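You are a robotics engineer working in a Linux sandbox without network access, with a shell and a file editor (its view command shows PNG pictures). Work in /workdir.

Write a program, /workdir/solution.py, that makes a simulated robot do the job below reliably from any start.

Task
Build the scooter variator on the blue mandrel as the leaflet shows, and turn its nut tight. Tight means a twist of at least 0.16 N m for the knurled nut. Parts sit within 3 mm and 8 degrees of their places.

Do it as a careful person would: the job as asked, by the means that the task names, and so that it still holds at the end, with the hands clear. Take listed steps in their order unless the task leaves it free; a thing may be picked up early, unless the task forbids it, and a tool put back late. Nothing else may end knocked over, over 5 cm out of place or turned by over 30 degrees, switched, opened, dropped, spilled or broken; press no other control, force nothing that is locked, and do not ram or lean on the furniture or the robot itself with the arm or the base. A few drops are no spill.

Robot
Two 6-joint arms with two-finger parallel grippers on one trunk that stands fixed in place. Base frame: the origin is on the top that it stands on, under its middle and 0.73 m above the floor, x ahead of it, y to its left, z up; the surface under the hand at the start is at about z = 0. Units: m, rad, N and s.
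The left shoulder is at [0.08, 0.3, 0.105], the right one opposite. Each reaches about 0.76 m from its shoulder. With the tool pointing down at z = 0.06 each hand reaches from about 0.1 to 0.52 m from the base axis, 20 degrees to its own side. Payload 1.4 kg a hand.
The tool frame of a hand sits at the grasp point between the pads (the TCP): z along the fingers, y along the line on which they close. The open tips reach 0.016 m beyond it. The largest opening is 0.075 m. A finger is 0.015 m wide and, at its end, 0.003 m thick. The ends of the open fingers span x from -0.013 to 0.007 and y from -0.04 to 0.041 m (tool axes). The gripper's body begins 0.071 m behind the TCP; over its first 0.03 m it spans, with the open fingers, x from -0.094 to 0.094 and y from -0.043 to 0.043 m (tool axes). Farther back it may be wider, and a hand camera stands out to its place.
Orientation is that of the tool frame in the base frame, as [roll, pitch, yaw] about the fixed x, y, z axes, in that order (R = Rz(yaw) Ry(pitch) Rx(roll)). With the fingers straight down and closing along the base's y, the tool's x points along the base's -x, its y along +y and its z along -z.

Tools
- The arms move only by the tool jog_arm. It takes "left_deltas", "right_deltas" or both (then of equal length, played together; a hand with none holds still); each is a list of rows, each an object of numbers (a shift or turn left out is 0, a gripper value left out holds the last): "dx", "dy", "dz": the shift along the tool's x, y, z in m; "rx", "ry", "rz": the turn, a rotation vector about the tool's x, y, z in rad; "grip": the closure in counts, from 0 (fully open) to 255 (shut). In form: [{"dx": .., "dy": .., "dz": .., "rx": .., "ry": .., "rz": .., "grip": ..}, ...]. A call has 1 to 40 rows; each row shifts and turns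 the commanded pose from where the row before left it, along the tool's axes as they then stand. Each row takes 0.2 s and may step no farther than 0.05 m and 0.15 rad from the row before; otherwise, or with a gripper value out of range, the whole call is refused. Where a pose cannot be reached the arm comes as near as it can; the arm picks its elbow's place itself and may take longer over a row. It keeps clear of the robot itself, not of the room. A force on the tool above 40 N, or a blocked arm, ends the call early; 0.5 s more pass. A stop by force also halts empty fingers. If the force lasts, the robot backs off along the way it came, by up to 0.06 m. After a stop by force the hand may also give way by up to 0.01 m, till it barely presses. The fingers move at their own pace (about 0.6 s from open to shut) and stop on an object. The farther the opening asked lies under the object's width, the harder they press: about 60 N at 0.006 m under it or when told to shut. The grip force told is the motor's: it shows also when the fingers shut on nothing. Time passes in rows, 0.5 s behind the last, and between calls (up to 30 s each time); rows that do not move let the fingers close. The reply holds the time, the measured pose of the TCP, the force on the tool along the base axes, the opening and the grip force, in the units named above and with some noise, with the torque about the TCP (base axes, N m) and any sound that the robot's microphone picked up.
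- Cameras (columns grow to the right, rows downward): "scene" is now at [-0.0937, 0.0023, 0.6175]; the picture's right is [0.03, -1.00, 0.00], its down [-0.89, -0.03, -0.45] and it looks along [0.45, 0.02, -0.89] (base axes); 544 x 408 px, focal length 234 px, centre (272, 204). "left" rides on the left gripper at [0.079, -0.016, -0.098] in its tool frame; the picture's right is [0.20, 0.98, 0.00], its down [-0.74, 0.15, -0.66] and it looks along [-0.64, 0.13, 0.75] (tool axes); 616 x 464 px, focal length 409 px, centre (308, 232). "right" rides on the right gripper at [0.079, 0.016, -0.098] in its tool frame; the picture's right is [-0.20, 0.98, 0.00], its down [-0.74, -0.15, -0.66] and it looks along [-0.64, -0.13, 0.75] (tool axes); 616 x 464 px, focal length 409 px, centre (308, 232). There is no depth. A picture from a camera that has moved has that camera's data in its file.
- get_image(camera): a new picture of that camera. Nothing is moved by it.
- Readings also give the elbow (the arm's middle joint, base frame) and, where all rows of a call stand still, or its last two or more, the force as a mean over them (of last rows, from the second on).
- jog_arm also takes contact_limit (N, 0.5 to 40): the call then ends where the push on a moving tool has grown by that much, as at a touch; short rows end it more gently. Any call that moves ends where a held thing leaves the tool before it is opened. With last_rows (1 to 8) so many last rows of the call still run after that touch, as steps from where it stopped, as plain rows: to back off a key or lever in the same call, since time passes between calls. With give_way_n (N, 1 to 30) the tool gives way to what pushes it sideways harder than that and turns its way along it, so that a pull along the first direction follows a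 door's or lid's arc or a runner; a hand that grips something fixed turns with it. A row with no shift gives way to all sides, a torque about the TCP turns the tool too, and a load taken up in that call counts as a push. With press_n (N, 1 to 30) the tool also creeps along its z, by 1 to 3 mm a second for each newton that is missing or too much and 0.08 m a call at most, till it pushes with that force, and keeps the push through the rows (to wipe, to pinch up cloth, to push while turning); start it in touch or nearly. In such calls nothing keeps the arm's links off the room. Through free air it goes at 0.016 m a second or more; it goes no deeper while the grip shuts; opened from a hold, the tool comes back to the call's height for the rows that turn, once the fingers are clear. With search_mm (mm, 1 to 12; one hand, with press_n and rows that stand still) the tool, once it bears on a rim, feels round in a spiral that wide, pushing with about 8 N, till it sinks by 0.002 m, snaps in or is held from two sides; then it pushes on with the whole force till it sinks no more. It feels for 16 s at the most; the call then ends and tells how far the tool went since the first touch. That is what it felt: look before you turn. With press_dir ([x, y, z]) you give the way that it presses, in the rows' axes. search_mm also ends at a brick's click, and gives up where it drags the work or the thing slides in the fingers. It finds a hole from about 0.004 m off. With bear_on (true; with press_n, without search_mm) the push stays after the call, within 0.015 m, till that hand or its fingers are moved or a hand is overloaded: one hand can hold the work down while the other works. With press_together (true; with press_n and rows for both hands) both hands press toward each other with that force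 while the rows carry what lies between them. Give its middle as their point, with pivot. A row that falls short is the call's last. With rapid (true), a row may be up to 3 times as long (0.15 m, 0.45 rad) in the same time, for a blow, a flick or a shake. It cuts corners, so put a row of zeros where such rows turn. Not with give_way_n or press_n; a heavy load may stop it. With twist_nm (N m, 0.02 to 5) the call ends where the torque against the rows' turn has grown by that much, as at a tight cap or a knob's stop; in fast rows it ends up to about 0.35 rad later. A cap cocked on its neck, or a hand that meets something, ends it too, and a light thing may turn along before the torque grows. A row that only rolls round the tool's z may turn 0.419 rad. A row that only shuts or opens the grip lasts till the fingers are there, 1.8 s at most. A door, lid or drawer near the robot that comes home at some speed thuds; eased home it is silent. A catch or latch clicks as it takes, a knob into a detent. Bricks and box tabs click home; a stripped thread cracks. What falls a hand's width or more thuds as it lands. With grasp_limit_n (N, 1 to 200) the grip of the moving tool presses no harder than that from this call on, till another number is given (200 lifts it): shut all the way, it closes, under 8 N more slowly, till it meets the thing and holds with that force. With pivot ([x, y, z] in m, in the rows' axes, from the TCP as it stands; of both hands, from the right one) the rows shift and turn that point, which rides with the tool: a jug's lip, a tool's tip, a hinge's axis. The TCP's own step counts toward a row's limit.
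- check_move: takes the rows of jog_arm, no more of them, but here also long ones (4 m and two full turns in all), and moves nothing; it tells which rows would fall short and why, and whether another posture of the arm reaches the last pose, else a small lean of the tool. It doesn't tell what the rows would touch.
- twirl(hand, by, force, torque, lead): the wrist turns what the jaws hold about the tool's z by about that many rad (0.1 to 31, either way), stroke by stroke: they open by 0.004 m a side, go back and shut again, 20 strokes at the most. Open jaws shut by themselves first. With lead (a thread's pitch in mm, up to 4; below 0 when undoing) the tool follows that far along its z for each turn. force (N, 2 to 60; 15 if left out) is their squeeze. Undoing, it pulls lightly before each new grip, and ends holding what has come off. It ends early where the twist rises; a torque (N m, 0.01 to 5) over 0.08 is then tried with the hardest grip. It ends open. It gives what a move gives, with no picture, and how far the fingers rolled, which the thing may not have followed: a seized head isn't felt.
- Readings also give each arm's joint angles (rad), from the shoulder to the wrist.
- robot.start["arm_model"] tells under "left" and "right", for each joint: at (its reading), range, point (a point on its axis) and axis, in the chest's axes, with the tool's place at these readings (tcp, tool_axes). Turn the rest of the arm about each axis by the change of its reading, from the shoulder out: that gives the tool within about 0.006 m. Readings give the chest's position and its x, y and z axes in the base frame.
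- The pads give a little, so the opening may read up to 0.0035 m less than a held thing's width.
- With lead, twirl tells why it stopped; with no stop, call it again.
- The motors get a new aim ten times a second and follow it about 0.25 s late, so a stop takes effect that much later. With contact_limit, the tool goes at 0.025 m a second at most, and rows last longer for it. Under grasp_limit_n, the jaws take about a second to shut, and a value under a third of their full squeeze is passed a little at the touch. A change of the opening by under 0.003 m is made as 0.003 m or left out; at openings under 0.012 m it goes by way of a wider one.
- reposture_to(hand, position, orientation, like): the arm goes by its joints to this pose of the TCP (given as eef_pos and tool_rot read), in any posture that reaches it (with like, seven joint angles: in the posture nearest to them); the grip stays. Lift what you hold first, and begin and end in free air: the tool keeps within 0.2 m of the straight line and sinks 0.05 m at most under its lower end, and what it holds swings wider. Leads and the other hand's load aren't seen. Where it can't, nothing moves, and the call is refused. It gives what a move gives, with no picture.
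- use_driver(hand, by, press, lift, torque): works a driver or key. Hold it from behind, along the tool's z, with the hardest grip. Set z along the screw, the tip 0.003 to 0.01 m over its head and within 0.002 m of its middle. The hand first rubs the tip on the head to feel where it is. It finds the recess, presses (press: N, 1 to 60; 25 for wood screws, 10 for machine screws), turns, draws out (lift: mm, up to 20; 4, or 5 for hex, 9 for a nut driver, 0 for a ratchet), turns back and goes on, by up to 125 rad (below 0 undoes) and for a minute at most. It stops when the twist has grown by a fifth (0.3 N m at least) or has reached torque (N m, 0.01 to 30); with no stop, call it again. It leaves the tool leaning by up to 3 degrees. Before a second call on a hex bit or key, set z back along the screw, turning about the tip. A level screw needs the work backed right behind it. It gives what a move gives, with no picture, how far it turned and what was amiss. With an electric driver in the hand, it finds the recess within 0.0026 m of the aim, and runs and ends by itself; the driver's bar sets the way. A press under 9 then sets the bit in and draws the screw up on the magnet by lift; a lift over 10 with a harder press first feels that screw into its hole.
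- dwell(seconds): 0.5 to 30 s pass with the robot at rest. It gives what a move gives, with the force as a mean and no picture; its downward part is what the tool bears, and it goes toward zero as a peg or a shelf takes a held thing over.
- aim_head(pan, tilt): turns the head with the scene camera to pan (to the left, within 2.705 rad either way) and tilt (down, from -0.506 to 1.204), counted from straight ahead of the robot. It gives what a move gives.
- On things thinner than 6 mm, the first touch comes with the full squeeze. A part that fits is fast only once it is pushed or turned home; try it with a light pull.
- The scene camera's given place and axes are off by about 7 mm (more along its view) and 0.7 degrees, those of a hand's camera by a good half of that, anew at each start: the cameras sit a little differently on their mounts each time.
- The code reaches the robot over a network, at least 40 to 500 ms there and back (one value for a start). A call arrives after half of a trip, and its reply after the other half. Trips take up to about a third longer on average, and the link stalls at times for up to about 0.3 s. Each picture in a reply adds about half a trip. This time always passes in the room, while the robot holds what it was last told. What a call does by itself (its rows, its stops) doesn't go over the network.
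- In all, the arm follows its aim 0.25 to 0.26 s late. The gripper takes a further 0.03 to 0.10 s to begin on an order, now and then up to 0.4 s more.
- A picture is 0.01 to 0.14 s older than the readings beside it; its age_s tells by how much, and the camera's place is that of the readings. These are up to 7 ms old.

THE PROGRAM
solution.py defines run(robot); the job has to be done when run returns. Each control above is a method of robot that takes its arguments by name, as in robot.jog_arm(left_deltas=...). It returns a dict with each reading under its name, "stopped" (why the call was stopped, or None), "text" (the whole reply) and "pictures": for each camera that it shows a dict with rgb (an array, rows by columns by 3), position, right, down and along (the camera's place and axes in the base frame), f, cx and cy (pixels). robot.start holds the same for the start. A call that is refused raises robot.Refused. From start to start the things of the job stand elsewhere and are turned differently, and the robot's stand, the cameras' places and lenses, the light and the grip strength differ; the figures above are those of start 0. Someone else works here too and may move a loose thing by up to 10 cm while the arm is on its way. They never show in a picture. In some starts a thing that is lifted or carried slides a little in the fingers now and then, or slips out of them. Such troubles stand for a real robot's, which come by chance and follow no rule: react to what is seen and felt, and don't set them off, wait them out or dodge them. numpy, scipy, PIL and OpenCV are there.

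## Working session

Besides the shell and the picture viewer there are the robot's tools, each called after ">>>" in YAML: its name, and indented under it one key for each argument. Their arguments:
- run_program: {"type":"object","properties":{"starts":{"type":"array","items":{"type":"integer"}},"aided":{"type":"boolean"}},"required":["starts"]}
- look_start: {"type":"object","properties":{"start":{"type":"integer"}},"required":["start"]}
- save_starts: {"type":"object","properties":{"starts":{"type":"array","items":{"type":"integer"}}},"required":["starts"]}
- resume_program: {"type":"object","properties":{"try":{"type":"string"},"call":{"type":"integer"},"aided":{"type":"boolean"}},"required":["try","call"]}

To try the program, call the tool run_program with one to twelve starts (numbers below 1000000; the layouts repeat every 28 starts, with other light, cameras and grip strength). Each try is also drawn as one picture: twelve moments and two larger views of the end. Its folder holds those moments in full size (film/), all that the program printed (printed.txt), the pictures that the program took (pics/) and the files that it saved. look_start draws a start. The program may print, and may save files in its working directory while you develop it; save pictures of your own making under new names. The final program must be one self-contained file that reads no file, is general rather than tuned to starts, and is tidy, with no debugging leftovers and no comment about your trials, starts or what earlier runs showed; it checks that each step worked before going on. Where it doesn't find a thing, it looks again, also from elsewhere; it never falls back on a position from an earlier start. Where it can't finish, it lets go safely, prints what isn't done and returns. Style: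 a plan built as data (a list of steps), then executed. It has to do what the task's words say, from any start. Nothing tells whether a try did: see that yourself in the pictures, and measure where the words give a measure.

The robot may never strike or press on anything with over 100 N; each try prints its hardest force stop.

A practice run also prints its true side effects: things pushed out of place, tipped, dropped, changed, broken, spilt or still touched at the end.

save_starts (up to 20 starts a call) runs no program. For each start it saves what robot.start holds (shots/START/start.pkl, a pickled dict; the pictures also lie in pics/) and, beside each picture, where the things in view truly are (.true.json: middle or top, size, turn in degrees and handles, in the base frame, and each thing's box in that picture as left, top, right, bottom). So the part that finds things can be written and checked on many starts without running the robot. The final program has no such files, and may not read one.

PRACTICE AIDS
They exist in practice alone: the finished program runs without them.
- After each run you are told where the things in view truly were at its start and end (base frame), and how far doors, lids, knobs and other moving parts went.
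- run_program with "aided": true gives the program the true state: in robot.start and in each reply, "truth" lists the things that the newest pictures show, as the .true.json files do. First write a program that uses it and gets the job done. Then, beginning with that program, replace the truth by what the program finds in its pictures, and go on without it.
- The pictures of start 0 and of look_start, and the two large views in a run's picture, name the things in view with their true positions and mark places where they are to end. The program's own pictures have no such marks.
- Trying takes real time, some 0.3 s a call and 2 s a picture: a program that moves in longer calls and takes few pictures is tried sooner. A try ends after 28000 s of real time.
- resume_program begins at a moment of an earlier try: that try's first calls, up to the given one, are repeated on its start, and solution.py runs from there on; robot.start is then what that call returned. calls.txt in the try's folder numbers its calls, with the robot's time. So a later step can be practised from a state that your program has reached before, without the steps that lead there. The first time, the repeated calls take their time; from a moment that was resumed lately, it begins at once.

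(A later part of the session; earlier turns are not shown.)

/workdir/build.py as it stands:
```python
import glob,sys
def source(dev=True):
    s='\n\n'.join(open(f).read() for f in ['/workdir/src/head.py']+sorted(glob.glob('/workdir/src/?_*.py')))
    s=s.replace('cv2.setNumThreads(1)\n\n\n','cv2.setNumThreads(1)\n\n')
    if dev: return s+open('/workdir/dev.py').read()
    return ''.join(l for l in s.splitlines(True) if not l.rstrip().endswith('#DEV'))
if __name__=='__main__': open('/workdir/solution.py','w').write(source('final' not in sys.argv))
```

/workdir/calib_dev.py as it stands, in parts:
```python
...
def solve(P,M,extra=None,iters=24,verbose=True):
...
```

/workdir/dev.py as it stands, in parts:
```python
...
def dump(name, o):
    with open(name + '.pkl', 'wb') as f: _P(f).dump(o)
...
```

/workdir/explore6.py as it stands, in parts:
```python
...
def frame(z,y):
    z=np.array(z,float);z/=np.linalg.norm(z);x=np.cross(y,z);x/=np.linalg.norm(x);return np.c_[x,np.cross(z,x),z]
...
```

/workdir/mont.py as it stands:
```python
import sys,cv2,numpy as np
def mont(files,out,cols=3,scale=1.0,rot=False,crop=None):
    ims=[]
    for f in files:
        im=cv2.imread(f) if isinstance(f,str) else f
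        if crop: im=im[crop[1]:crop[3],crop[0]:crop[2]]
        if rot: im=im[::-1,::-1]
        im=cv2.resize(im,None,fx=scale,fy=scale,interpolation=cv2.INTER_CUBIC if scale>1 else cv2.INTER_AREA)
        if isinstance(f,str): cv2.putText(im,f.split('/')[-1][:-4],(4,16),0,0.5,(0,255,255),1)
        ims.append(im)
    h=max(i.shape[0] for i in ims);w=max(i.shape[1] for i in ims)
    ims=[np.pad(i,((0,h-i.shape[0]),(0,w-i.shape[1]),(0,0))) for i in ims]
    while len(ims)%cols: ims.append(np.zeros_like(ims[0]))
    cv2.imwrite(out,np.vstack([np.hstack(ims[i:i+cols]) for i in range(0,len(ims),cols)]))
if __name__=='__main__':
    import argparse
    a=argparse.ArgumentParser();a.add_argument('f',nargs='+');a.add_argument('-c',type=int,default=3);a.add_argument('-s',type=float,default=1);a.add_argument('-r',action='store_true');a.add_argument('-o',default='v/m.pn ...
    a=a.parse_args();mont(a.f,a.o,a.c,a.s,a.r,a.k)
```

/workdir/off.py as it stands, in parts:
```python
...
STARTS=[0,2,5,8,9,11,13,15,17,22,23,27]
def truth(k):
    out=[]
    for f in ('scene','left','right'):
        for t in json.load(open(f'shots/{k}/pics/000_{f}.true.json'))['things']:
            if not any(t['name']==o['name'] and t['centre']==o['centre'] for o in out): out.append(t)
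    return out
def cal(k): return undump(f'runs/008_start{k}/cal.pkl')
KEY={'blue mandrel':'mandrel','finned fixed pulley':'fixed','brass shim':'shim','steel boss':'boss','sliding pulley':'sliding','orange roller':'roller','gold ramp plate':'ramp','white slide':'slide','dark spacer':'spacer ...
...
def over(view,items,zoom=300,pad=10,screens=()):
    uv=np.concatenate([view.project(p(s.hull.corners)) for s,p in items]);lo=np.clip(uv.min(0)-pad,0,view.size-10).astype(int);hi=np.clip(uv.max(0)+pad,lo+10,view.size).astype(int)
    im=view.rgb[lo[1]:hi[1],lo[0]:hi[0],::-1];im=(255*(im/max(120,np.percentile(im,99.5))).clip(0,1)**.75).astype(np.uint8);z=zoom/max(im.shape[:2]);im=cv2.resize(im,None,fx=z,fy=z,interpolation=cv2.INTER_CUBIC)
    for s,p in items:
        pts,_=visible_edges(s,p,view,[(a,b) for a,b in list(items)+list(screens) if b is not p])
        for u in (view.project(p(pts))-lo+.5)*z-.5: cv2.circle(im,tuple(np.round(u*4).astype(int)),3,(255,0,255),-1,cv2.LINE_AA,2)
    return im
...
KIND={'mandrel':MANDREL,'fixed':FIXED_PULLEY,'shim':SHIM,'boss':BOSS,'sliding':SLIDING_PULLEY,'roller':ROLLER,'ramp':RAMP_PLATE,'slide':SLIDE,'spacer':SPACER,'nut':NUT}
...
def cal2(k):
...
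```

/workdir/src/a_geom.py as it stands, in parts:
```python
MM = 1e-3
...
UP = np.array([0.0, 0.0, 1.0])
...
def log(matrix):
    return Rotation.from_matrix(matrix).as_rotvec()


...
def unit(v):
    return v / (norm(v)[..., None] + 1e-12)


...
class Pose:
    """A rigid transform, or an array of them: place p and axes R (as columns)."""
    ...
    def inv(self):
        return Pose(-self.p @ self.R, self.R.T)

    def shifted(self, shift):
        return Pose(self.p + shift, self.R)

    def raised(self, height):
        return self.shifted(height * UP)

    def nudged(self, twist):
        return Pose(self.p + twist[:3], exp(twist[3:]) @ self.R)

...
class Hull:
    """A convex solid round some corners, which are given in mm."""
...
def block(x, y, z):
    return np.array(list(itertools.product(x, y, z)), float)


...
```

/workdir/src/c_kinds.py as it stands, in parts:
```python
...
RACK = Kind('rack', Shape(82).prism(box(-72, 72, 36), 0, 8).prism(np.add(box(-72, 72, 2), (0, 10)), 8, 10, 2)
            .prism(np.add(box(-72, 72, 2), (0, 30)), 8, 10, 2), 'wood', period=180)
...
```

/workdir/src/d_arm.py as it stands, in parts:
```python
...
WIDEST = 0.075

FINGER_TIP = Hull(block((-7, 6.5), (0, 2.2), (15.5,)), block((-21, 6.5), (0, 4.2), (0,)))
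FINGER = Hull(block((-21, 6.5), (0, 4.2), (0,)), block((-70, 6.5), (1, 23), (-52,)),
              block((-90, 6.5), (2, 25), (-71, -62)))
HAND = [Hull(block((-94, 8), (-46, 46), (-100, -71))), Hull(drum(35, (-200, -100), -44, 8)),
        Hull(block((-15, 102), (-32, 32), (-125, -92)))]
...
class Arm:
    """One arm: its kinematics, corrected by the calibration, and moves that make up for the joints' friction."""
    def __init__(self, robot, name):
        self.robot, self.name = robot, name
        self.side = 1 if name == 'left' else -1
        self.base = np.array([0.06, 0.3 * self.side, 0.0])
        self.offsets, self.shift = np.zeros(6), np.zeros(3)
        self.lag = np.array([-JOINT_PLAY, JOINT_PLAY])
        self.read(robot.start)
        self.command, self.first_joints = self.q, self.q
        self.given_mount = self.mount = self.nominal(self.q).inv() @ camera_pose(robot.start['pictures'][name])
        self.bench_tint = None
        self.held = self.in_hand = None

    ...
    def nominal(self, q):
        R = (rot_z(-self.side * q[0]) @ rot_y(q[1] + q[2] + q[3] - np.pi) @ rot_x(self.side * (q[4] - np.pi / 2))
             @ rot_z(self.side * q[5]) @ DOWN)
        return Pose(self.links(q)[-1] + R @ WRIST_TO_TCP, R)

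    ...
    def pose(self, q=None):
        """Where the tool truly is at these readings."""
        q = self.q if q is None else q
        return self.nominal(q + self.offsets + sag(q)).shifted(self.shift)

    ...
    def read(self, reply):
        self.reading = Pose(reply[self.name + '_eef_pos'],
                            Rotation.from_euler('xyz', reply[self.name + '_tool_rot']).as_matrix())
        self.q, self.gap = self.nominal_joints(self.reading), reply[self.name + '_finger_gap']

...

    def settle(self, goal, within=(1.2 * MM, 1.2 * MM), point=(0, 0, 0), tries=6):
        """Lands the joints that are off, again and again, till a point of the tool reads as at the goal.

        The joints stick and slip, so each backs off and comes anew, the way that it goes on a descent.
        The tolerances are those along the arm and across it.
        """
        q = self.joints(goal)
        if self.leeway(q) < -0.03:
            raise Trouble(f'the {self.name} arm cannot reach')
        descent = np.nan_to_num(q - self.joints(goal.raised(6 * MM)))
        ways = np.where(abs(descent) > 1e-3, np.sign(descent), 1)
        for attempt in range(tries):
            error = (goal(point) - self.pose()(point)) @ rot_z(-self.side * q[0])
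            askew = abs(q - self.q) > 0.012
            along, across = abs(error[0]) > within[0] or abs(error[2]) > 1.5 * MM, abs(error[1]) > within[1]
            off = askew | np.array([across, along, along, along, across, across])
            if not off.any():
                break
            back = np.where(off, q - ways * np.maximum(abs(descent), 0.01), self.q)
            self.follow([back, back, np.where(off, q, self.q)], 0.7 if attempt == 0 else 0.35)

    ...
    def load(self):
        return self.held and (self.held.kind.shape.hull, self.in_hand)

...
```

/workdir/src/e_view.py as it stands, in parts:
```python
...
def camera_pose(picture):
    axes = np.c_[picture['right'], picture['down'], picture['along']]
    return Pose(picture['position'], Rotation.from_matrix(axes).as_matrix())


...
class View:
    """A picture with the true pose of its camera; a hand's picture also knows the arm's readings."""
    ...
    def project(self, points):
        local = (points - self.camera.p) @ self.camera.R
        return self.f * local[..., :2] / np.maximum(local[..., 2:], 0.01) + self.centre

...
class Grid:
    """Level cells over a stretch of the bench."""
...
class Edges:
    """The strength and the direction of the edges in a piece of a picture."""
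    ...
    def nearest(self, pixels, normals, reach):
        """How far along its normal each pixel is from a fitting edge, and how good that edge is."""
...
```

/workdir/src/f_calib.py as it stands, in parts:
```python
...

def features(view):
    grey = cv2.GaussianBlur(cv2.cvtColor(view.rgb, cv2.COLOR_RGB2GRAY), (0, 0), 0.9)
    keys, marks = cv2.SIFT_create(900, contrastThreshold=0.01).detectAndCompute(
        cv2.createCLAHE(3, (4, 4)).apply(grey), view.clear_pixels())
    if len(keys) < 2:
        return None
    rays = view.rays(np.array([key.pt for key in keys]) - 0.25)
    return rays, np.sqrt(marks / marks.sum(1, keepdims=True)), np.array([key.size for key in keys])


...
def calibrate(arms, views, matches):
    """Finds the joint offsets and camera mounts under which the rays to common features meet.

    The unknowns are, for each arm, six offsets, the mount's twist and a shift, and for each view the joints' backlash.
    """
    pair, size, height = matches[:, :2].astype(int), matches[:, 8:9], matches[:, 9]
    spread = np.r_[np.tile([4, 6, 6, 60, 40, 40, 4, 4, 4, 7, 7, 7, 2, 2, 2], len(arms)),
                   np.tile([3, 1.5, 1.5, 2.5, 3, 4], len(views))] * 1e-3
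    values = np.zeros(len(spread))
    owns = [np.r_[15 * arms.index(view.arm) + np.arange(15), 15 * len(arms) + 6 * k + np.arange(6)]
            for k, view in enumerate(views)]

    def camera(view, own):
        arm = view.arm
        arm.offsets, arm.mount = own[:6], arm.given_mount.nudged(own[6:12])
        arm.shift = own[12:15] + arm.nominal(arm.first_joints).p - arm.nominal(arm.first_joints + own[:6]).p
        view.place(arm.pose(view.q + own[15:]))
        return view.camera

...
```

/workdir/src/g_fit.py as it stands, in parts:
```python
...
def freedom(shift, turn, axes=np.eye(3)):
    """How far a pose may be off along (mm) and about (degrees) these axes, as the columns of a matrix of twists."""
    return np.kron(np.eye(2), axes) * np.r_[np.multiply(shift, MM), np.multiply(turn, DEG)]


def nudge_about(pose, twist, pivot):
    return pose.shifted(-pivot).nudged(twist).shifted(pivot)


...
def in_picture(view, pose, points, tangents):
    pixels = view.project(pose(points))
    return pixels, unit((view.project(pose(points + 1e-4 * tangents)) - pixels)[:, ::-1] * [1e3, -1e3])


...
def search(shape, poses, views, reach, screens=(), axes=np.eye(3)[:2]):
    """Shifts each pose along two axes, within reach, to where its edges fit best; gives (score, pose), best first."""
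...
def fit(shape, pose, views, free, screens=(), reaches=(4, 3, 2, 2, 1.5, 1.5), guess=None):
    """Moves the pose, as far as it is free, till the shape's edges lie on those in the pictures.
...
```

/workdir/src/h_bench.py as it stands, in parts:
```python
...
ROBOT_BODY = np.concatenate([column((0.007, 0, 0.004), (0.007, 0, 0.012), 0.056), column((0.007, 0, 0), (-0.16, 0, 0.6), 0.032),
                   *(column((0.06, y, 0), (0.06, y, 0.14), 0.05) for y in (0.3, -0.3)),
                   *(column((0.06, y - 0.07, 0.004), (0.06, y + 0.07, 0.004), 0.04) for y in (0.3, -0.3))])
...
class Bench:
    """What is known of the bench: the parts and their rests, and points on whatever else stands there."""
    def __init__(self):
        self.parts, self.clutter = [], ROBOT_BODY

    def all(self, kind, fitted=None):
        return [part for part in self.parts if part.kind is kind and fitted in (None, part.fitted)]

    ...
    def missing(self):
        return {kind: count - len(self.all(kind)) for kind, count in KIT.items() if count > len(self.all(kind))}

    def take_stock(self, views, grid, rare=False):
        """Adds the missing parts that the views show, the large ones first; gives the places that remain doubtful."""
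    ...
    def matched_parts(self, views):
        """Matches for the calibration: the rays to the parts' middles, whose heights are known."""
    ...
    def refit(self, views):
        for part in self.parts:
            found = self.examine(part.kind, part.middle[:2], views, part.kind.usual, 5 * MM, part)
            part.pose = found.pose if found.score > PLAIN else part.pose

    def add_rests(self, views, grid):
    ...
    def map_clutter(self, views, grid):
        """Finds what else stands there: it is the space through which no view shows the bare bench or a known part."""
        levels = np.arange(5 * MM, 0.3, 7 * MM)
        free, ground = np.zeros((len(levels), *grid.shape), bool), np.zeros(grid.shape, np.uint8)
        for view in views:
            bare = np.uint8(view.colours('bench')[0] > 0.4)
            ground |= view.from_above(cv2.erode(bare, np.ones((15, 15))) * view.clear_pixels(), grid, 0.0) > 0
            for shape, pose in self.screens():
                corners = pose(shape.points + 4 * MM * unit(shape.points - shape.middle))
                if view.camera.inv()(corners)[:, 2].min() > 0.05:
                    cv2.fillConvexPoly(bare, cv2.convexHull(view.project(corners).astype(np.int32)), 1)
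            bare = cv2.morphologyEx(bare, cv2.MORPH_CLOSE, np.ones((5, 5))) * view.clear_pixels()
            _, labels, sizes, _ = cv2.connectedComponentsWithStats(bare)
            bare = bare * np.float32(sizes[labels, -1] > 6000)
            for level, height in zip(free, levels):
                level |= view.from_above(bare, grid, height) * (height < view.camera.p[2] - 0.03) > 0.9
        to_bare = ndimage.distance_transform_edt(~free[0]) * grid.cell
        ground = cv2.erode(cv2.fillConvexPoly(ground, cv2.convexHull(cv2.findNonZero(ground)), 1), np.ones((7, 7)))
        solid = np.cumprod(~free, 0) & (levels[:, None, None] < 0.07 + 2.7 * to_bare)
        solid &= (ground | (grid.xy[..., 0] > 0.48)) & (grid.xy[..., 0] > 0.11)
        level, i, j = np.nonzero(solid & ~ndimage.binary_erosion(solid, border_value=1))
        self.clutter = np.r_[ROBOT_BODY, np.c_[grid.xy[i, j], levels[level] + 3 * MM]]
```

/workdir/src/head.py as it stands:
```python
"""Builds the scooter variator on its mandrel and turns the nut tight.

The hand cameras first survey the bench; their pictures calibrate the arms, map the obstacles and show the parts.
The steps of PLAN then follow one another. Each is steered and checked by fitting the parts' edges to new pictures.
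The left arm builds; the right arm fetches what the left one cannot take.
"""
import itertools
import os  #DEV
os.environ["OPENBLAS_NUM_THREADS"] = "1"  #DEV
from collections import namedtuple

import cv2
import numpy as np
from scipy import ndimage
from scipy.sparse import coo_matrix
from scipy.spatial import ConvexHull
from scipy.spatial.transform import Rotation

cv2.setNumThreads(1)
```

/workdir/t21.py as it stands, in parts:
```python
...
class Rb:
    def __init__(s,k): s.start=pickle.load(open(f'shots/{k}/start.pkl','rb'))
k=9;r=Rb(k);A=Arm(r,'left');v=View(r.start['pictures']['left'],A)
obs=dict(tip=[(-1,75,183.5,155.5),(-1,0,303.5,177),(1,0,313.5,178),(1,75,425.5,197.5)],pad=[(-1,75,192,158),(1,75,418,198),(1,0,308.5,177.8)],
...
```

```bash
cd /workdir && cat > t22.py <<'E'
exec(open('off.py').read())
from scipy.optimize import least_squares
np.set_printoptions(precision=2,suppress=True,linewidth=200)
class Rb:
    def __init__(s,k): s.start=pickle.load(open(f'shots/{k}/start.pkl','rb'))
C=[]
for k in range(28):
  r=Rb(k);own=cal(k) if k in STARTS else None
  for i,n in enumerate(('left','right')):
    A=Arm(r,n);v=View(r.start['pictures'][n],A);v.place(Pose());v.shows=lambda p,m=0:np.ones(len(p),bool);vs=[(75,v)]
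    if own and sum(w.arm is own[0][i] for w in own[1])>6:
        w=View(r.start['pictures'][n],A);w.place(Pose());w.rgb=np.median([w.rgb for w in own[1] if w.arm is own[0][i]],0).astype(np.uint8);w.shows=v.shows;vs.append((0,w))
    C.append(dict(k=k,n=n,vs=vs,x=np.zeros(6)))
par=dict(xt=6,zt=16,yt=1.9,xk=7,yk=6.2,zk=-12,xp=8,yp=19,zp=-42,xf=-5.5,zf=16,xh=-50,zh=-35,yh=1.5,y0=0.)
def lines(gap,xt,zt,yt,xk,yk,zk,xp,yp,zp,xf,zf,xh,zh,yh,y0):
    L=[((xt,yt,zt),(xk,yk,zk),22),((xk,yk,zk),(xp,yp,zp),22),((xt,y0,zt),(xt,yt,zt),3)]
    if gap>50: L+=[((xt,y0,zt),(xf,y0,zf),8),((xf,y0,zf),(xh,yh,zh),25)]
    P,T=[],[]
    for side in (1,-1):
        for a,b,n in L:
            a,b=((np.array(p,float)+[0,gap/2,0])*[1,side,1] for p in (a,b));P+=list(a+(b-a)*np.linspace(.15 if n>3 else .3,.85 if n>3 else .7,n)[:,None]);T+=[unit(b-a)]*n
    return np.array(P)*MM,np.array(T)
class Lines:
    def __init__(s,gap,par): s.points,s.tangents=lines(gap,**par);s.hull=Hull(s.points/MM);s.middle=np.array([0,0,.012]);s.radius=.05;s.height=.05
    def outline(s,eye): return s.points,s.tangents
PV=np.array([0,0,.012])
def place(x): return nudge_about(Pose(),x*1e-3,PV)
def init():
  s=Lines(75,par)
  for c in C:
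    v=c['vs'][0][1];ray=unit(PV-v.camera.p)
    R=search(s,[Pose(ray*d*MM) for d in range(-8,9,2)],[v],8*MM,axes=v.camera.R.T[:2])
    f=max((fit(s,p,[v],freedom((3,3,3),(.5,.5,.5))) for _,p in R[:3]),key=lambda f:f.score);c['x']=np.r_[f.pose(PV)-PV,log(f.pose.R)]*1e3;c['s']=f.score
  print('init',np.array([c['s'] for c in C]))
for outer in range(2):
 init()
 for reach in (4,3,2,2,1.5):
  keys=list(par);p0=np.array([par[k] for k in keys],float);H=np.diag([1e-2]*len(p0));g=np.zeros(len(p0));St=[]
  H[keys.index('zp'),keys.index('zp')]=H[keys.index('zh'),keys.index('zh')]=1e3
  Ls={gap:[lines(gap,**dict(zip(keys,p0+d))) for d in np.r_[[0*p0],.01*np.eye(len(p0))]] for gap in (0,75)}
  for c in C:
    A,Bm,b,w=[],[],[],[]
    for gap,v in c['vs']:
        P,T=Ls[gap][0];pose=place(c['x']);px,nr=in_picture(v,pose,P,T);miss,q=Edges(v,pose(P),20).nearest(px,nr,reach)
        A.append(np.transpose([((v.project(place(c['x']+.01*e)(P))-px)*nr).sum(1)/.01 for e in np.eye(6)]));Bm.append(np.transpose([((v.project(pose(L[0]))-px)*nr).sum(1)/.01 for L in Ls[gap][1:]]))
        b.append(miss);w.append(q/(1+(2*miss/reach)**2))
    A,Bm,b,w=map(np.concatenate,(A,Bm,b,w));c['q']=w.mean();c['rms']=np.sqrt((w*b*b).sum()/w.sum());w=w*2*(c['q']>.25)
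    S=np.diag(1/np.array([2.5,2.5,2.5,7,7,7])**2);Haa=A.T*w@A+S;Hab=A.T*w@Bm;ga=A.T*w@b-S@c['x']
    H+=Bm.T*w@Bm-Hab.T@np.linalg.solve(Haa,Hab);g+=Bm.T*w@b-Hab.T@np.linalg.solve(Haa,ga);St.append((Haa,Hab,ga))
  d=np.linalg.solve(H,g);par=dict(zip(keys,(p0+d).round(2).tolist()))
  for c,(Haa,Hab,ga) in zip(C,St): c['x']=c['x']+np.linalg.solve(Haa,ga-Hab@d)
  print(reach,np.mean([c['q'] for c in C]).round(2),np.median([c['rms'] for c in C]).round(2),par,flush=True)
X=np.array([c['x'] for c in C]);print(X.mean(0),X.std(0));print(np.array([c['q'] for c in C]))
mont([over(v,[(Lines(gap,par),place(c['x']))],600) for c in C if c['k'] in (9,13) and c['n']=='left' for gap,v in c['vs']],'v/m.png',2)
pickle.dump({(c['k'],c['n']):c['x'] for c in C},open('fingers.pkl','wb'))
E
timeout 580 python t22.py
```

```text
init [0.64 0.65 0.65 0.64 0.6  0.63 0.56 0.64 0.64 0.63 0.65 0.66 0.64 0.65 0.63 0.63 0.61 0.61 0.64 0.52 0.62 0.64 0.62 0.59 0.61 0.65 0.64 0.44 0.63 0.63 0.62 0.62 0.58 0.64 0.63 0.64 0.64 0.65 0.64
 0.64 0.59 0.64 0.62 0.63 0.62 0.65 0.63 0.65 0.62 0.59 0.62 0.64 0.65 0.62 0.66 0.65]
4 0.66 0.91 {'xt': 7.15, 'zt': 13.44, 'yt': 1.58, 'xk': 7.25, 'yk': 6.26, 'zk': -13.35, 'xp': 7.5, 'yp': 17.96, 'zp': -42.0, 'xf': -6.18, 'zf': 12.98, 'xh': -46.82, 'zh': -35.0, 'yh': 0.99, 'y0': -0.98}
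3 0.86 0.26 {'xt': 7.08, 'zt': 13.09, 'yt': 1.65, 'xk': 7.26, 'yk': 6.29, 'zk': -13.54, 'xp': 7.44, 'yp': 18.02, 'zp': -42.0, 'xf': -6.4, 'zf': 12.32, 'xh': -46.5, 'zh': -35.0, 'yh': 0.96, 'y0': -1.09}
2 0.84 0.2 {'xt': 7.07, 'zt': 13.08, 'yt': 1.66, 'xk': 7.27, 'yk': 6.29, 'zk': -13.57, 'xp': 7.42, 'yp': 18.03, 'zp': -42.0, 'xf': -6.53, 'zf': 12.1, 'xh': -46.45, 'zh': -35.0, 'yh': 0.96, 'y0': -1.11}
2 0.84 0.2 {'xt': 7.07, 'zt': 13.08, 'yt': 1.66, 'xk': 7.27, 'yk': 6.29, 'zk': -13.57, 'xp': 7.42, 'yp': 18.03, 'zp': -42.0, 'xf': -6.61, 'zf': 11.98, 'xh': -46.45, 'zh': -35.0, 'yh': 0.96, 'y0': -1.12}
1.5 0.81 0.18 {'xt': 7.07, 'zt': 13.09, 'yt': 1.65, 'xk': 7.28, 'yk': 6.29, 'zk': -13.57, 'xp': 7.42, 'yp': 18.03, 'zp': -42.0, 'xf': -6.67, 'zf': 11.91, 'xh': -46.42, 'zh': -35.0, 'yh': 0.96, 'y0': -1.12}
init [0.82 0.8  0.81 0.81 0.78 0.74 0.82 0.82 0.8  0.78 0.78 0.83 0.76 0.8  0.77 0.79 0.71 0.83 0.81 0.82 0.8  0.81 0.8  0.79 0.78 0.79 0.78 0.8  0.77 0.81 0.78 0.8  0.77 0.82 0.83 0.8  0.8  0.81 0.78
 0.81 0.76 0.82 0.8  0.8  0.8  0.84 0.83 0.83 0.78 0.8  0.77 0.82 0.8  0.81 0.8  0.84]
4 0.87 0.29 {'xt': 7.06, 'zt': 13.05, 'yt': 1.66, 'xk': 7.27, 'yk': 6.28, 'zk': -13.56, 'xp': 7.42, 'yp': 18.03, 'zp': -42.0, 'xf': -6.62, 'zf': 11.8, 'xh': -46.58, 'zh': -35.0, 'yh': 0.99, 'y0': -1.15}
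3 0.87 0.21 {'xt': 7.06, 'zt': 13.05, 'yt': 1.66, 'xk': 7.28, 'yk': 6.28, 'zk': -13.58, 'xp': 7.41, 'yp': 18.04, 'zp': -42.0, 'xf': -6.65, 'zf': 11.77, 'xh': -46.54, 'zh': -35.0, 'yh': 0.98, 'y0': -1.15}
2 0.84 0.2 {'xt': 7.06, 'zt': 13.07, 'yt': 1.66, 'xk': 7.28, 'yk': 6.28, 'zk': -13.58, 'xp': 7.41, 'yp': 18.04, 'zp': -42.0, 'xf': -6.7, 'zf': 11.76, 'xh': -46.5, 'zh': -35.0, 'yh': 0.98, 'y0': -1.15}
2 0.84 0.2 {'xt': 7.06, 'zt': 13.08, 'yt': 1.66, 'xk': 7.28, 'yk': 6.28, 'zk': -13.58, 'xp': 7.41, 'yp': 18.04, 'zp': -42.0, 'xf': -6.72, 'zf': 11.75, 'xh': -46.49, 'zh': -35.0, 'yh': 0.98, 'y0': -1.15}
1.5 0.81 0.18 {'xt': 7.07, 'zt': 13.09, 'yt': 1.66, 'xk': 7.28, 'yk': 6.29, 'zk': -13.58, 'xp': 7.41, 'yp': 18.04, 'zp': -42.0, 'xf': -6.74, 'zf': 11.75, 'xh': -46.45, 'zh': -35.0, 'yh': 0.97, 'y0': -1.14}
[ 0.    0.26 -0.01  1.72 -0.    0.81] [3.52 3.   3.95 3.89 4.54 5.  ]
[0.86 0.82 0.82 0.82 0.83 0.74 0.82 0.82 0.81 0.76 0.83 0.85 0.75 0.81 0.77 0.78 0.78 0.85 0.86 0.86 0.8  0.82 0.84 0.79 0.78 0.79 0.84 0.81 0.77 0.81 0.81 0.82 0.78 0.82 0.86 0.82 0.81 0.81 0.79
 0.8  0.76 0.82 0.79 0.8  0.85 0.84 0.87 0.85 0.79 0.8  0.74 0.81 0.8  0.81 0.84 0.87]
```

```bash
cd /workdir && python - <<'E'
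def sub(path,a,b):
    s=open(path).read();assert s.count(a)==1,(path,a,s.count(a));open(path,'w').write(s.replace(a,b))
def between(path,a,b,new):
    s=open(path).read();i=s.index(a);j=s.index(b,i) if b else len(s);open(path,'w').write(s[:i]+new+s[j:])
open('ed.py','w').write('''def sub(path,a,b):
    path='/workdir/src/'+path+'.py';s=open(path).read();assert s.count(a)==1,(path,a,s.count(a));open(path,'w').write(s.replace(a,b))
def between(path,a,b,new):
    path='/workdir/src/'+path+'.py';s=open(path).read();assert s.count(a)==1,(path,a,s.count(a));i=s.index(a);j=s.index(b,i+1) if b else len(s);open(path,'w').write(s[:i]+new+s[j:])
''')
E
python - <<'E'
from ed import *
between('d_arm','FINGER_TIP = Hull','HAND = [','''TIPS = np.array([0.0, 0.0, 0.012])
FINGER_TIP = Hull(block((-6.7, 7.1), (0, 2), (15.5,)), block((-28, 7.3), (0, 6.3), (-13.5,)))
FINGER = Hull(block((-28, 7.3), (0, 6.3), (-13.5,)), block((-62, 7.4), (1, 22.5), (-52,)),
              block((-80, 7.4), (2, 25), (-71,)))
''')
sub('d_arm',"self.given_mount = self.mount = self.nominal(self.q).inv() @ camera_pose(robot.start['pictures'][name])",
 "self.given_mount = self.nominal(self.q).inv() @ camera_pose(robot.start['pictures'][name])\n        self.mount = self.rough_mount = self.given_mount")
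sub('d_arm',"point=(0, 0, 0), tries=6):","point=TIPS, tries=6, side=UP):")
sub('d_arm',"so each backs off and comes anew, the way that it goes on a descent.","so each backs off and comes anew, as the tool comes from that side.")
sub('d_arm',"goal.raised(6 * MM)","goal.shifted(6 * MM * unit(side))")
sub('f_calib','def features(view):','''class OpenFingers:
    """The edges of the wide open fingers as a hand's camera sees them, in the tool's frame."""

    CORNERS = np.array([(7.4, 18.04, -42), (7.28, 6.29, -13.58), (7.07, 1.66, 13.09), (7.07, -1.14, 13.09),
                        (-6.74, -1.14, 11.75), (-46.45, 0.97, -35)]) + [0, WIDEST / 2 / MM, 0]

    def __init__(self):
        lines = [(a * [1, side, 1], b * [1, side, 1], count) for side in (1, -1)
                 for a, b, count in zip(self.CORNERS, self.CORNERS[1:], (22, 22, 3, 8, 25))]
        self.points = np.concatenate([np.linspace(a, b, count + 4)[2:-2] for a, b, count in lines]) * MM
        self.tangents = np.concatenate([[unit(b - a)] * count for a, b, count in lines])
        self.hull, self.middle, self.radius, self.height = Hull(self.points / MM), TIPS, 0.06, 0.06

    def outline(self, _eye):
        return self.points, self.tangents


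def find_fingers(arm, pictures):
    """Corrects the camera's mount so that the open fingers appear where the best of these pictures has them."""
    fingers, fits = OpenFingers(), []
    for picture in pictures:
        view = View(picture)
        view.camera = arm.given_mount
        poses = [Pose(unit(TIPS - view.camera.p) * depth * MM) for depth in range(-12, 13, 2)]
        fits += [fit(fingers, pose, [view], freedom((3, 3, 3), (0.4, 0.4, 0.4)))
                 for _, pose in search(fingers, poses, [view], 12 * MM, axes=view.camera.R.T[:2])[:4]]
    best = max(fits, key=lambda found: found.score)
    note('fingers', arm.name, round(best.score, 2), (best.pose(TIPS) - TIPS) * 1e3)  #DEV
    if best.score > 0.5:
        arm.mount = arm.rough_mount = best.pose.inv() @ arm.given_mount


def features(view):''')
sub('f_calib','[4, 6, 6, 60, 40, 40, 4, 4, 4, 7, 7, 7, 2, 2, 2]','[4, 6, 6, 60, 40, 40, 0.3, 0.3, 0.3, 6, 6, 6, 2, 2, 2]')
sub('f_calib','arm.given_mount.nudged(own[6:12])','nudge_about(arm.rough_mount, own[6:12], TIPS)')
sub('h_bench','self.parts, self.clutter = [], ROBOT_BODY','self.parts, self.clutter, self.ground = [], ROBOT_BODY, np.zeros((0, 2))')
sub('h_bench',"        ground = cv2.erode(cv2.fillConvexPoly","        self.ground = grid.xy[cv2.erode(cv2.morphologyEx(ground, cv2.MORPH_CLOSE, np.ones((9, 9))), np.ones((15, 15))) > 0]\n        ground = cv2.erode(cv2.fillConvexPoly")
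E
cat > t10.py <<'E'
exec(open('off.py').read())
_n=note;note=lambda *a:0
for k in map(int,sys.argv[1:]):
    arms,views,m=cal2(k);scene=views[-1];views=views[:-1];B=Bench();grid=Grid((-.05,m[1]-.45),(.72,.85),.002)
    st=pickle.load(open(f'shots/{k}/start.pkl','rb'))['pictures'];note=print
    for a in arms: a.rough_mount=a.given_mount;find_fingers(a,[st[a.name]])
    note=lambda *a:0
    M=np.load(f'runs/008_start{k}/m.npy');M=np.c_[M,np.nan*M[:,0]];n0=calibrate(arms,views,M);B.take_stock(views,grid)
    n1=calibrate(arms,views,np.r_[M,B.matched_parts(views)]);B.refit(views);B.take_stock(views,grid);B.add_rests(views,grid)
    B.map_clutter(views,Grid((-.1,m[1]-.55),(.8,1.05),.006))
    for a in arms: a.bench_tint=next((v.bench_tint for v in views if v.arm is a),None)
    dump(f'cache/{k}',(arms,B));E=[]
    for t in truth(k):
        if t['name'] in KEY:
            ps=B.all(KIND[KEY[t['name']]]);E.append(min((p.middle-t['centre'] for p in ps),key=norm) if ps else np.full(3,np.nan))
    E=np.array(E)*1e3
    print(k,n0,n1,B.missing(),'err',E.mean(0),E.std(0),'tip',(arms[0].mount@arms[0].rough_mount.inv())(TIPS)*1e3-TIPS*1e3,'shift',arms[0].shift*1e3,[round(p.pose.p[2]*1e3,1) for p in B.all(RACK)],len(B.ground),flush=True)
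E
(timeout 570 python t10.py 0 2 5 8 9 11 > a.txt 2>&1 & timeout 570 python t10.py 13 15 17 22 23 27 > b.txt 2>&1; wait); cat a.txt b.txt | sed 's/np.float64//g' | grep -v "fingers right"
```

```text
fingers left 0.81 [ 1.6 -5.  -5.7]
0 4832 5020 {} err [-0.2 -0.8 -0. ] [0.6 0.5 0.8] tip [-0.4 -1.2 -0.5] shift [16.4  3.6 -2.2] [(-3.7)] 4320
fingers left 0.76 [-2.4  3.1  6.3]
2 2632 2758 {} err [1.7 0.4 0.3] [0.8 0.7 1.2] tip [-1.1 -0.4 -1.1] shift [-4.9 -2.2  1.9] [(-2.6)] 6931
fingers left 0.79 [-3.5 -4.3  0.1]
5 5483 5652 {} err [-1.4  0.5 -0.5] [0.6 0.6 1.1] tip [ 0.6 -0.4 -0.3] shift [-20.1   0.7   1.6] [(-3.1)] 5372
fingers left 0.72 [ 2.4 -4.3 -4.3]
8 3744 3945 {} err [ 0.5 -0.3  0.1] [0.4 0.5 1.4] tip [-0.7 -0.9 -0.7] shift [2.1 2.6 1. ] [(-3.4)] 4493
fingers left 0.78 [ 2.8 -1.  -2.5]
9 4860 5105 {} err [-2.5 -1.7 -0.5] [0.8 0.5 0.9] tip [ 0.8 -0.3 -0.2] shift [-3.2 -4.   1.2] [(-3.0)] 5265
fingers left 0.79 [-2.   5.7  1.9]
11 1792 1844 {} err [-4.  11.3  1.5] [1.7 1.5 1.9] tip [-0.6 -0.2 -0.8] shift [8.9 7.6 2.7] [(1.0)] 6901
fingers left 0.78 [-0.2 -5.7 -3. ]
13 3742 3918 {} err [-1.1 -1.1 -0.8] [0.4 0.5 0.9] tip [ 0.1 -1.3 -0.3] shift [ 3.2 -1.4 -0.3] [(-2.4)] 6306
fingers left 0.76 [ 2.7 -0.1 -2.2]
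15 4612 4771 {} err [-1.7 -2.  -0.2] [1.8 1.4 1. ] tip [ 0.3 -0.3 -0.6] shift [  3.  -10.2  -0.9] [(-2.3)] 6269
fingers left 0.81 [ 7.1  5.4 -5.8]
17 4592 4745 {} err [-1.9 -0.  -0.8] [0.5 0.5 1.1] tip [ 0.5  0.1 -0.5] shift [ 9.  -2.7 -2.2] [(-2.7)] 5177
fingers left 0.8 [ 4.   3.1 -2.2]
22 5191 5298 {} err [-1.5 -0.2 -0.6] [0.8 0.9 0.8] tip [ 0.4  0.1 -0.6] shift [-8.4 -2.6 -1.3] [(-3.4)] 5845
fingers left 0.82 [ 0.5  0.2 -6.7]
23 4809 5046 {} err [-0.7 -0.2 -0.6] [1.3 1.  0.8] tip [ 0.4  0.8 -0.5] shift [ 7.3 -8.1 -2.4] [(-4.6)] 4573
fingers left 0.79 [-5.2 -0.9 -4.3]
27 5714 5913 {} err [-0.2 -1.2 -0.1] [1.  0.9 0.7] tip [-0.1  0.5 -0.4] shift [-13.3  -8.    2.1] [(-3.0)] 4457
```

```bash
cd /workdir && ls && wc -l src/* && cat build.py mk.py ed.py off.py
```

```text
a.txt
b.txt
ba.py
back0.npy
back13.npy
base0.py
base1.py
build.py
cache
cal0.py
calib_dev.py
cfg.json
col.py
dev.py
ed.py
explore6.py
fingers.pkl
fit1.py
g1.py
g2.py
g3.py
g4.py
g5.py
g6.py
geo.py
kin.py
mk.py
mont.py
off.py
pics
pics.py
prof.py
runs
shots
solution.py
src
start0
t1.py
t10.py
t11.py
t12.py
t13.py
t14.py
t15.py
t16.py
t17.py
t18.py
t19.py
t2.py
t20.py
t21.py
t22.py
t3.py
t4.py
t5.py
t6.py
t7.py
t8.py
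t9.py
v
x0.pkl
x1.py
z_survey.py
  133 src/a_geom.py
  132 src/b_shape.py
  117 src/c_kinds.py
  269 src/d_arm.py
  136 src/e_view.py
  113 src/f_calib.py
   91 src/g_fit.py
  187 src/h_bench.py
   19 src/head.py
   59 src/i_survey.py
   84 src/j_plan.py
  219 src/k_job.py
   24 src/z_plan.py
 1583 total
import glob,sys
def source(dev=True):
    s='\n\n'.join(open(f).read() for f in ['/workdir/src/head.py']+sorted(glob.glob('/workdir/src/?_*.py')))
    s=s.replace('cv2.setNumThreads(1)\n\n\n','cv2.setNumThreads(1)\n\n')
    if dev: return s+open('/workdir/dev.py').read()
    return ''.join(l for l in s.splitlines(True) if not l.rstrip().endswith('#DEV'))
if __name__=='__main__': open('/workdir/solution.py','w').write(source('final' not in sys.argv))
"python mk.py EXTRA.py '{cfg}': dev build with an extra script appended"
import build,sys
s=build.source()
if sys.argv[1]!='-': s+=open(sys.argv[1]).read()
open('solution.py','w').write(s);open('cfg.json','w').write(sys.argv[2])
def sub(path,a,b):
    path='/workdir/src/'+path+'.py';s=open(path).read();assert s.count(a)==1,(path,a,s.count(a));open(path,'w').write(s.replace(a,b))
def between(path,a,b,new):
    path='/workdir/src/'+path+'.py';s=open(path).read();assert s.count(a)==1,(path,a,s.count(a));i=s.index(a);j=s.index(b,i+1) if b else len(s);open(path,'w').write(s[:i]+new+s[j:])
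import build,json,glob,time,sys
exec(build.source())
from mont import mont
STARTS=[0,2,5,8,9,11,13,15,17,22,23,27]
def truth(k):
    out=[]
    for f in ('scene','left','right'):
        for t in json.load(open(f'shots/{k}/pics/000_{f}.true.json'))['things']:
            if not any(t['name']==o['name'] and t['centre']==o['centre'] for o in out): out.append(t)
    return out
def cal(k): return undump(f'runs/008_start{k}/cal.pkl')
KEY={'blue mandrel':'mandrel','finned fixed pulley':'fixed','brass shim':'shim','steel boss':'boss','sliding pulley':'sliding','orange roller':'roller','gold ramp plate':'ramp','white slide':'slide','dark spacer':'spacer','knurled nut':'nut'}
def true_pose(t):
    k=KEY[t['name']];c=np.array(t['centre']);y=t['yaw']*DEG;z=t['foot_top_z']
    if k=='roller' and z[1]-z[0]>.017: return Pose(c,rot_z(y)@rot_x(np.pi/2))@Pose([0,0,-.0075])
    return Pose([c[0],c[1],z[0]],rot_z(y+(30*DEG if k in('sliding','ramp') else 0)))
def over(view,items,zoom=300,pad=10,screens=()):
    uv=np.concatenate([view.project(p(s.hull.corners)) for s,p in items]);lo=np.clip(uv.min(0)-pad,0,view.size-10).astype(int);hi=np.clip(uv.max(0)+pad,lo+10,view.size).astype(int)
    im=view.rgb[lo[1]:hi[1],lo[0]:hi[0],::-1];im=(255*(im/max(120,np.percentile(im,99.5))).clip(0,1)**.75).astype(np.uint8);z=zoom/max(im.shape[:2]);im=cv2.resize(im,None,fx=z,fy=z,interpolation=cv2.INTER_CUBIC)
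    for s,p in items:
        pts,_=visible_edges(s,p,view,[(a,b) for a,b in list(items)+list(screens) if b is not p])
        for u in (view.project(p(pts))-lo+.5)*z-.5: cv2.circle(im,tuple(np.round(u*4).astype(int)),3,(255,0,255),-1,cv2.LINE_AA,2)
    return im
def tune(make,par,steps,cases,free,rounds=3,reaches=(2,1.5,1.5)):
    "cases: [pose, views, screens]"
    def score(par,keep=False):
        s=make(**par);tot=0;n=0
        for c in cases:
            f=fit(s,c[0],c[1],free,c[2],reaches);tot+=f.score*f.count;n+=f.count
            if keep: c[0]=f.pose
        return tot/n
    best=score(par,True)
    for r in range(rounds):
        for k,st in steps.items():
            for d in (st/2**r,-st/2**r):
                while True:
                    p2={**par,k:round(par[k]+d,2)};s=score(p2)
                    if s<=best: break
                    best,par=s,p2
        best=score(par,True);print(round(best,3),par)
    return par
KIND={'mandrel':MANDREL,'fixed':FIXED_PULLEY,'shim':SHIM,'boss':BOSS,'sliding':SLIDING_PULLEY,'roller':ROLLER,'ramp':RAMP_PLATE,'slide':SLIDE,'spacer':SPACER,'nut':NUT}
SHAPES={k:v.shape for k,v in KIND.items()}
def cal2(k):
    arms,views=cal(k);m=truth(k)[0]['centre'];m=[t for t in truth(k) if 'mandrel' in t['name']][0]['centre']
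    x,y=np.mgrid[.1:.42:.005,-.25:.25:.005].reshape(2,-1);G=np.c_[x,y+m[1],0*x]
    for who in (*arms,None):
        vs=[v for v in views if v.arm is who]
        if not vs: continue
        b=np.median(np.concatenate([v.tint_at(G) for v in vs]),0)
        for v in vs: v.bench_tint=b
    return arms,views,np.array(m)
```

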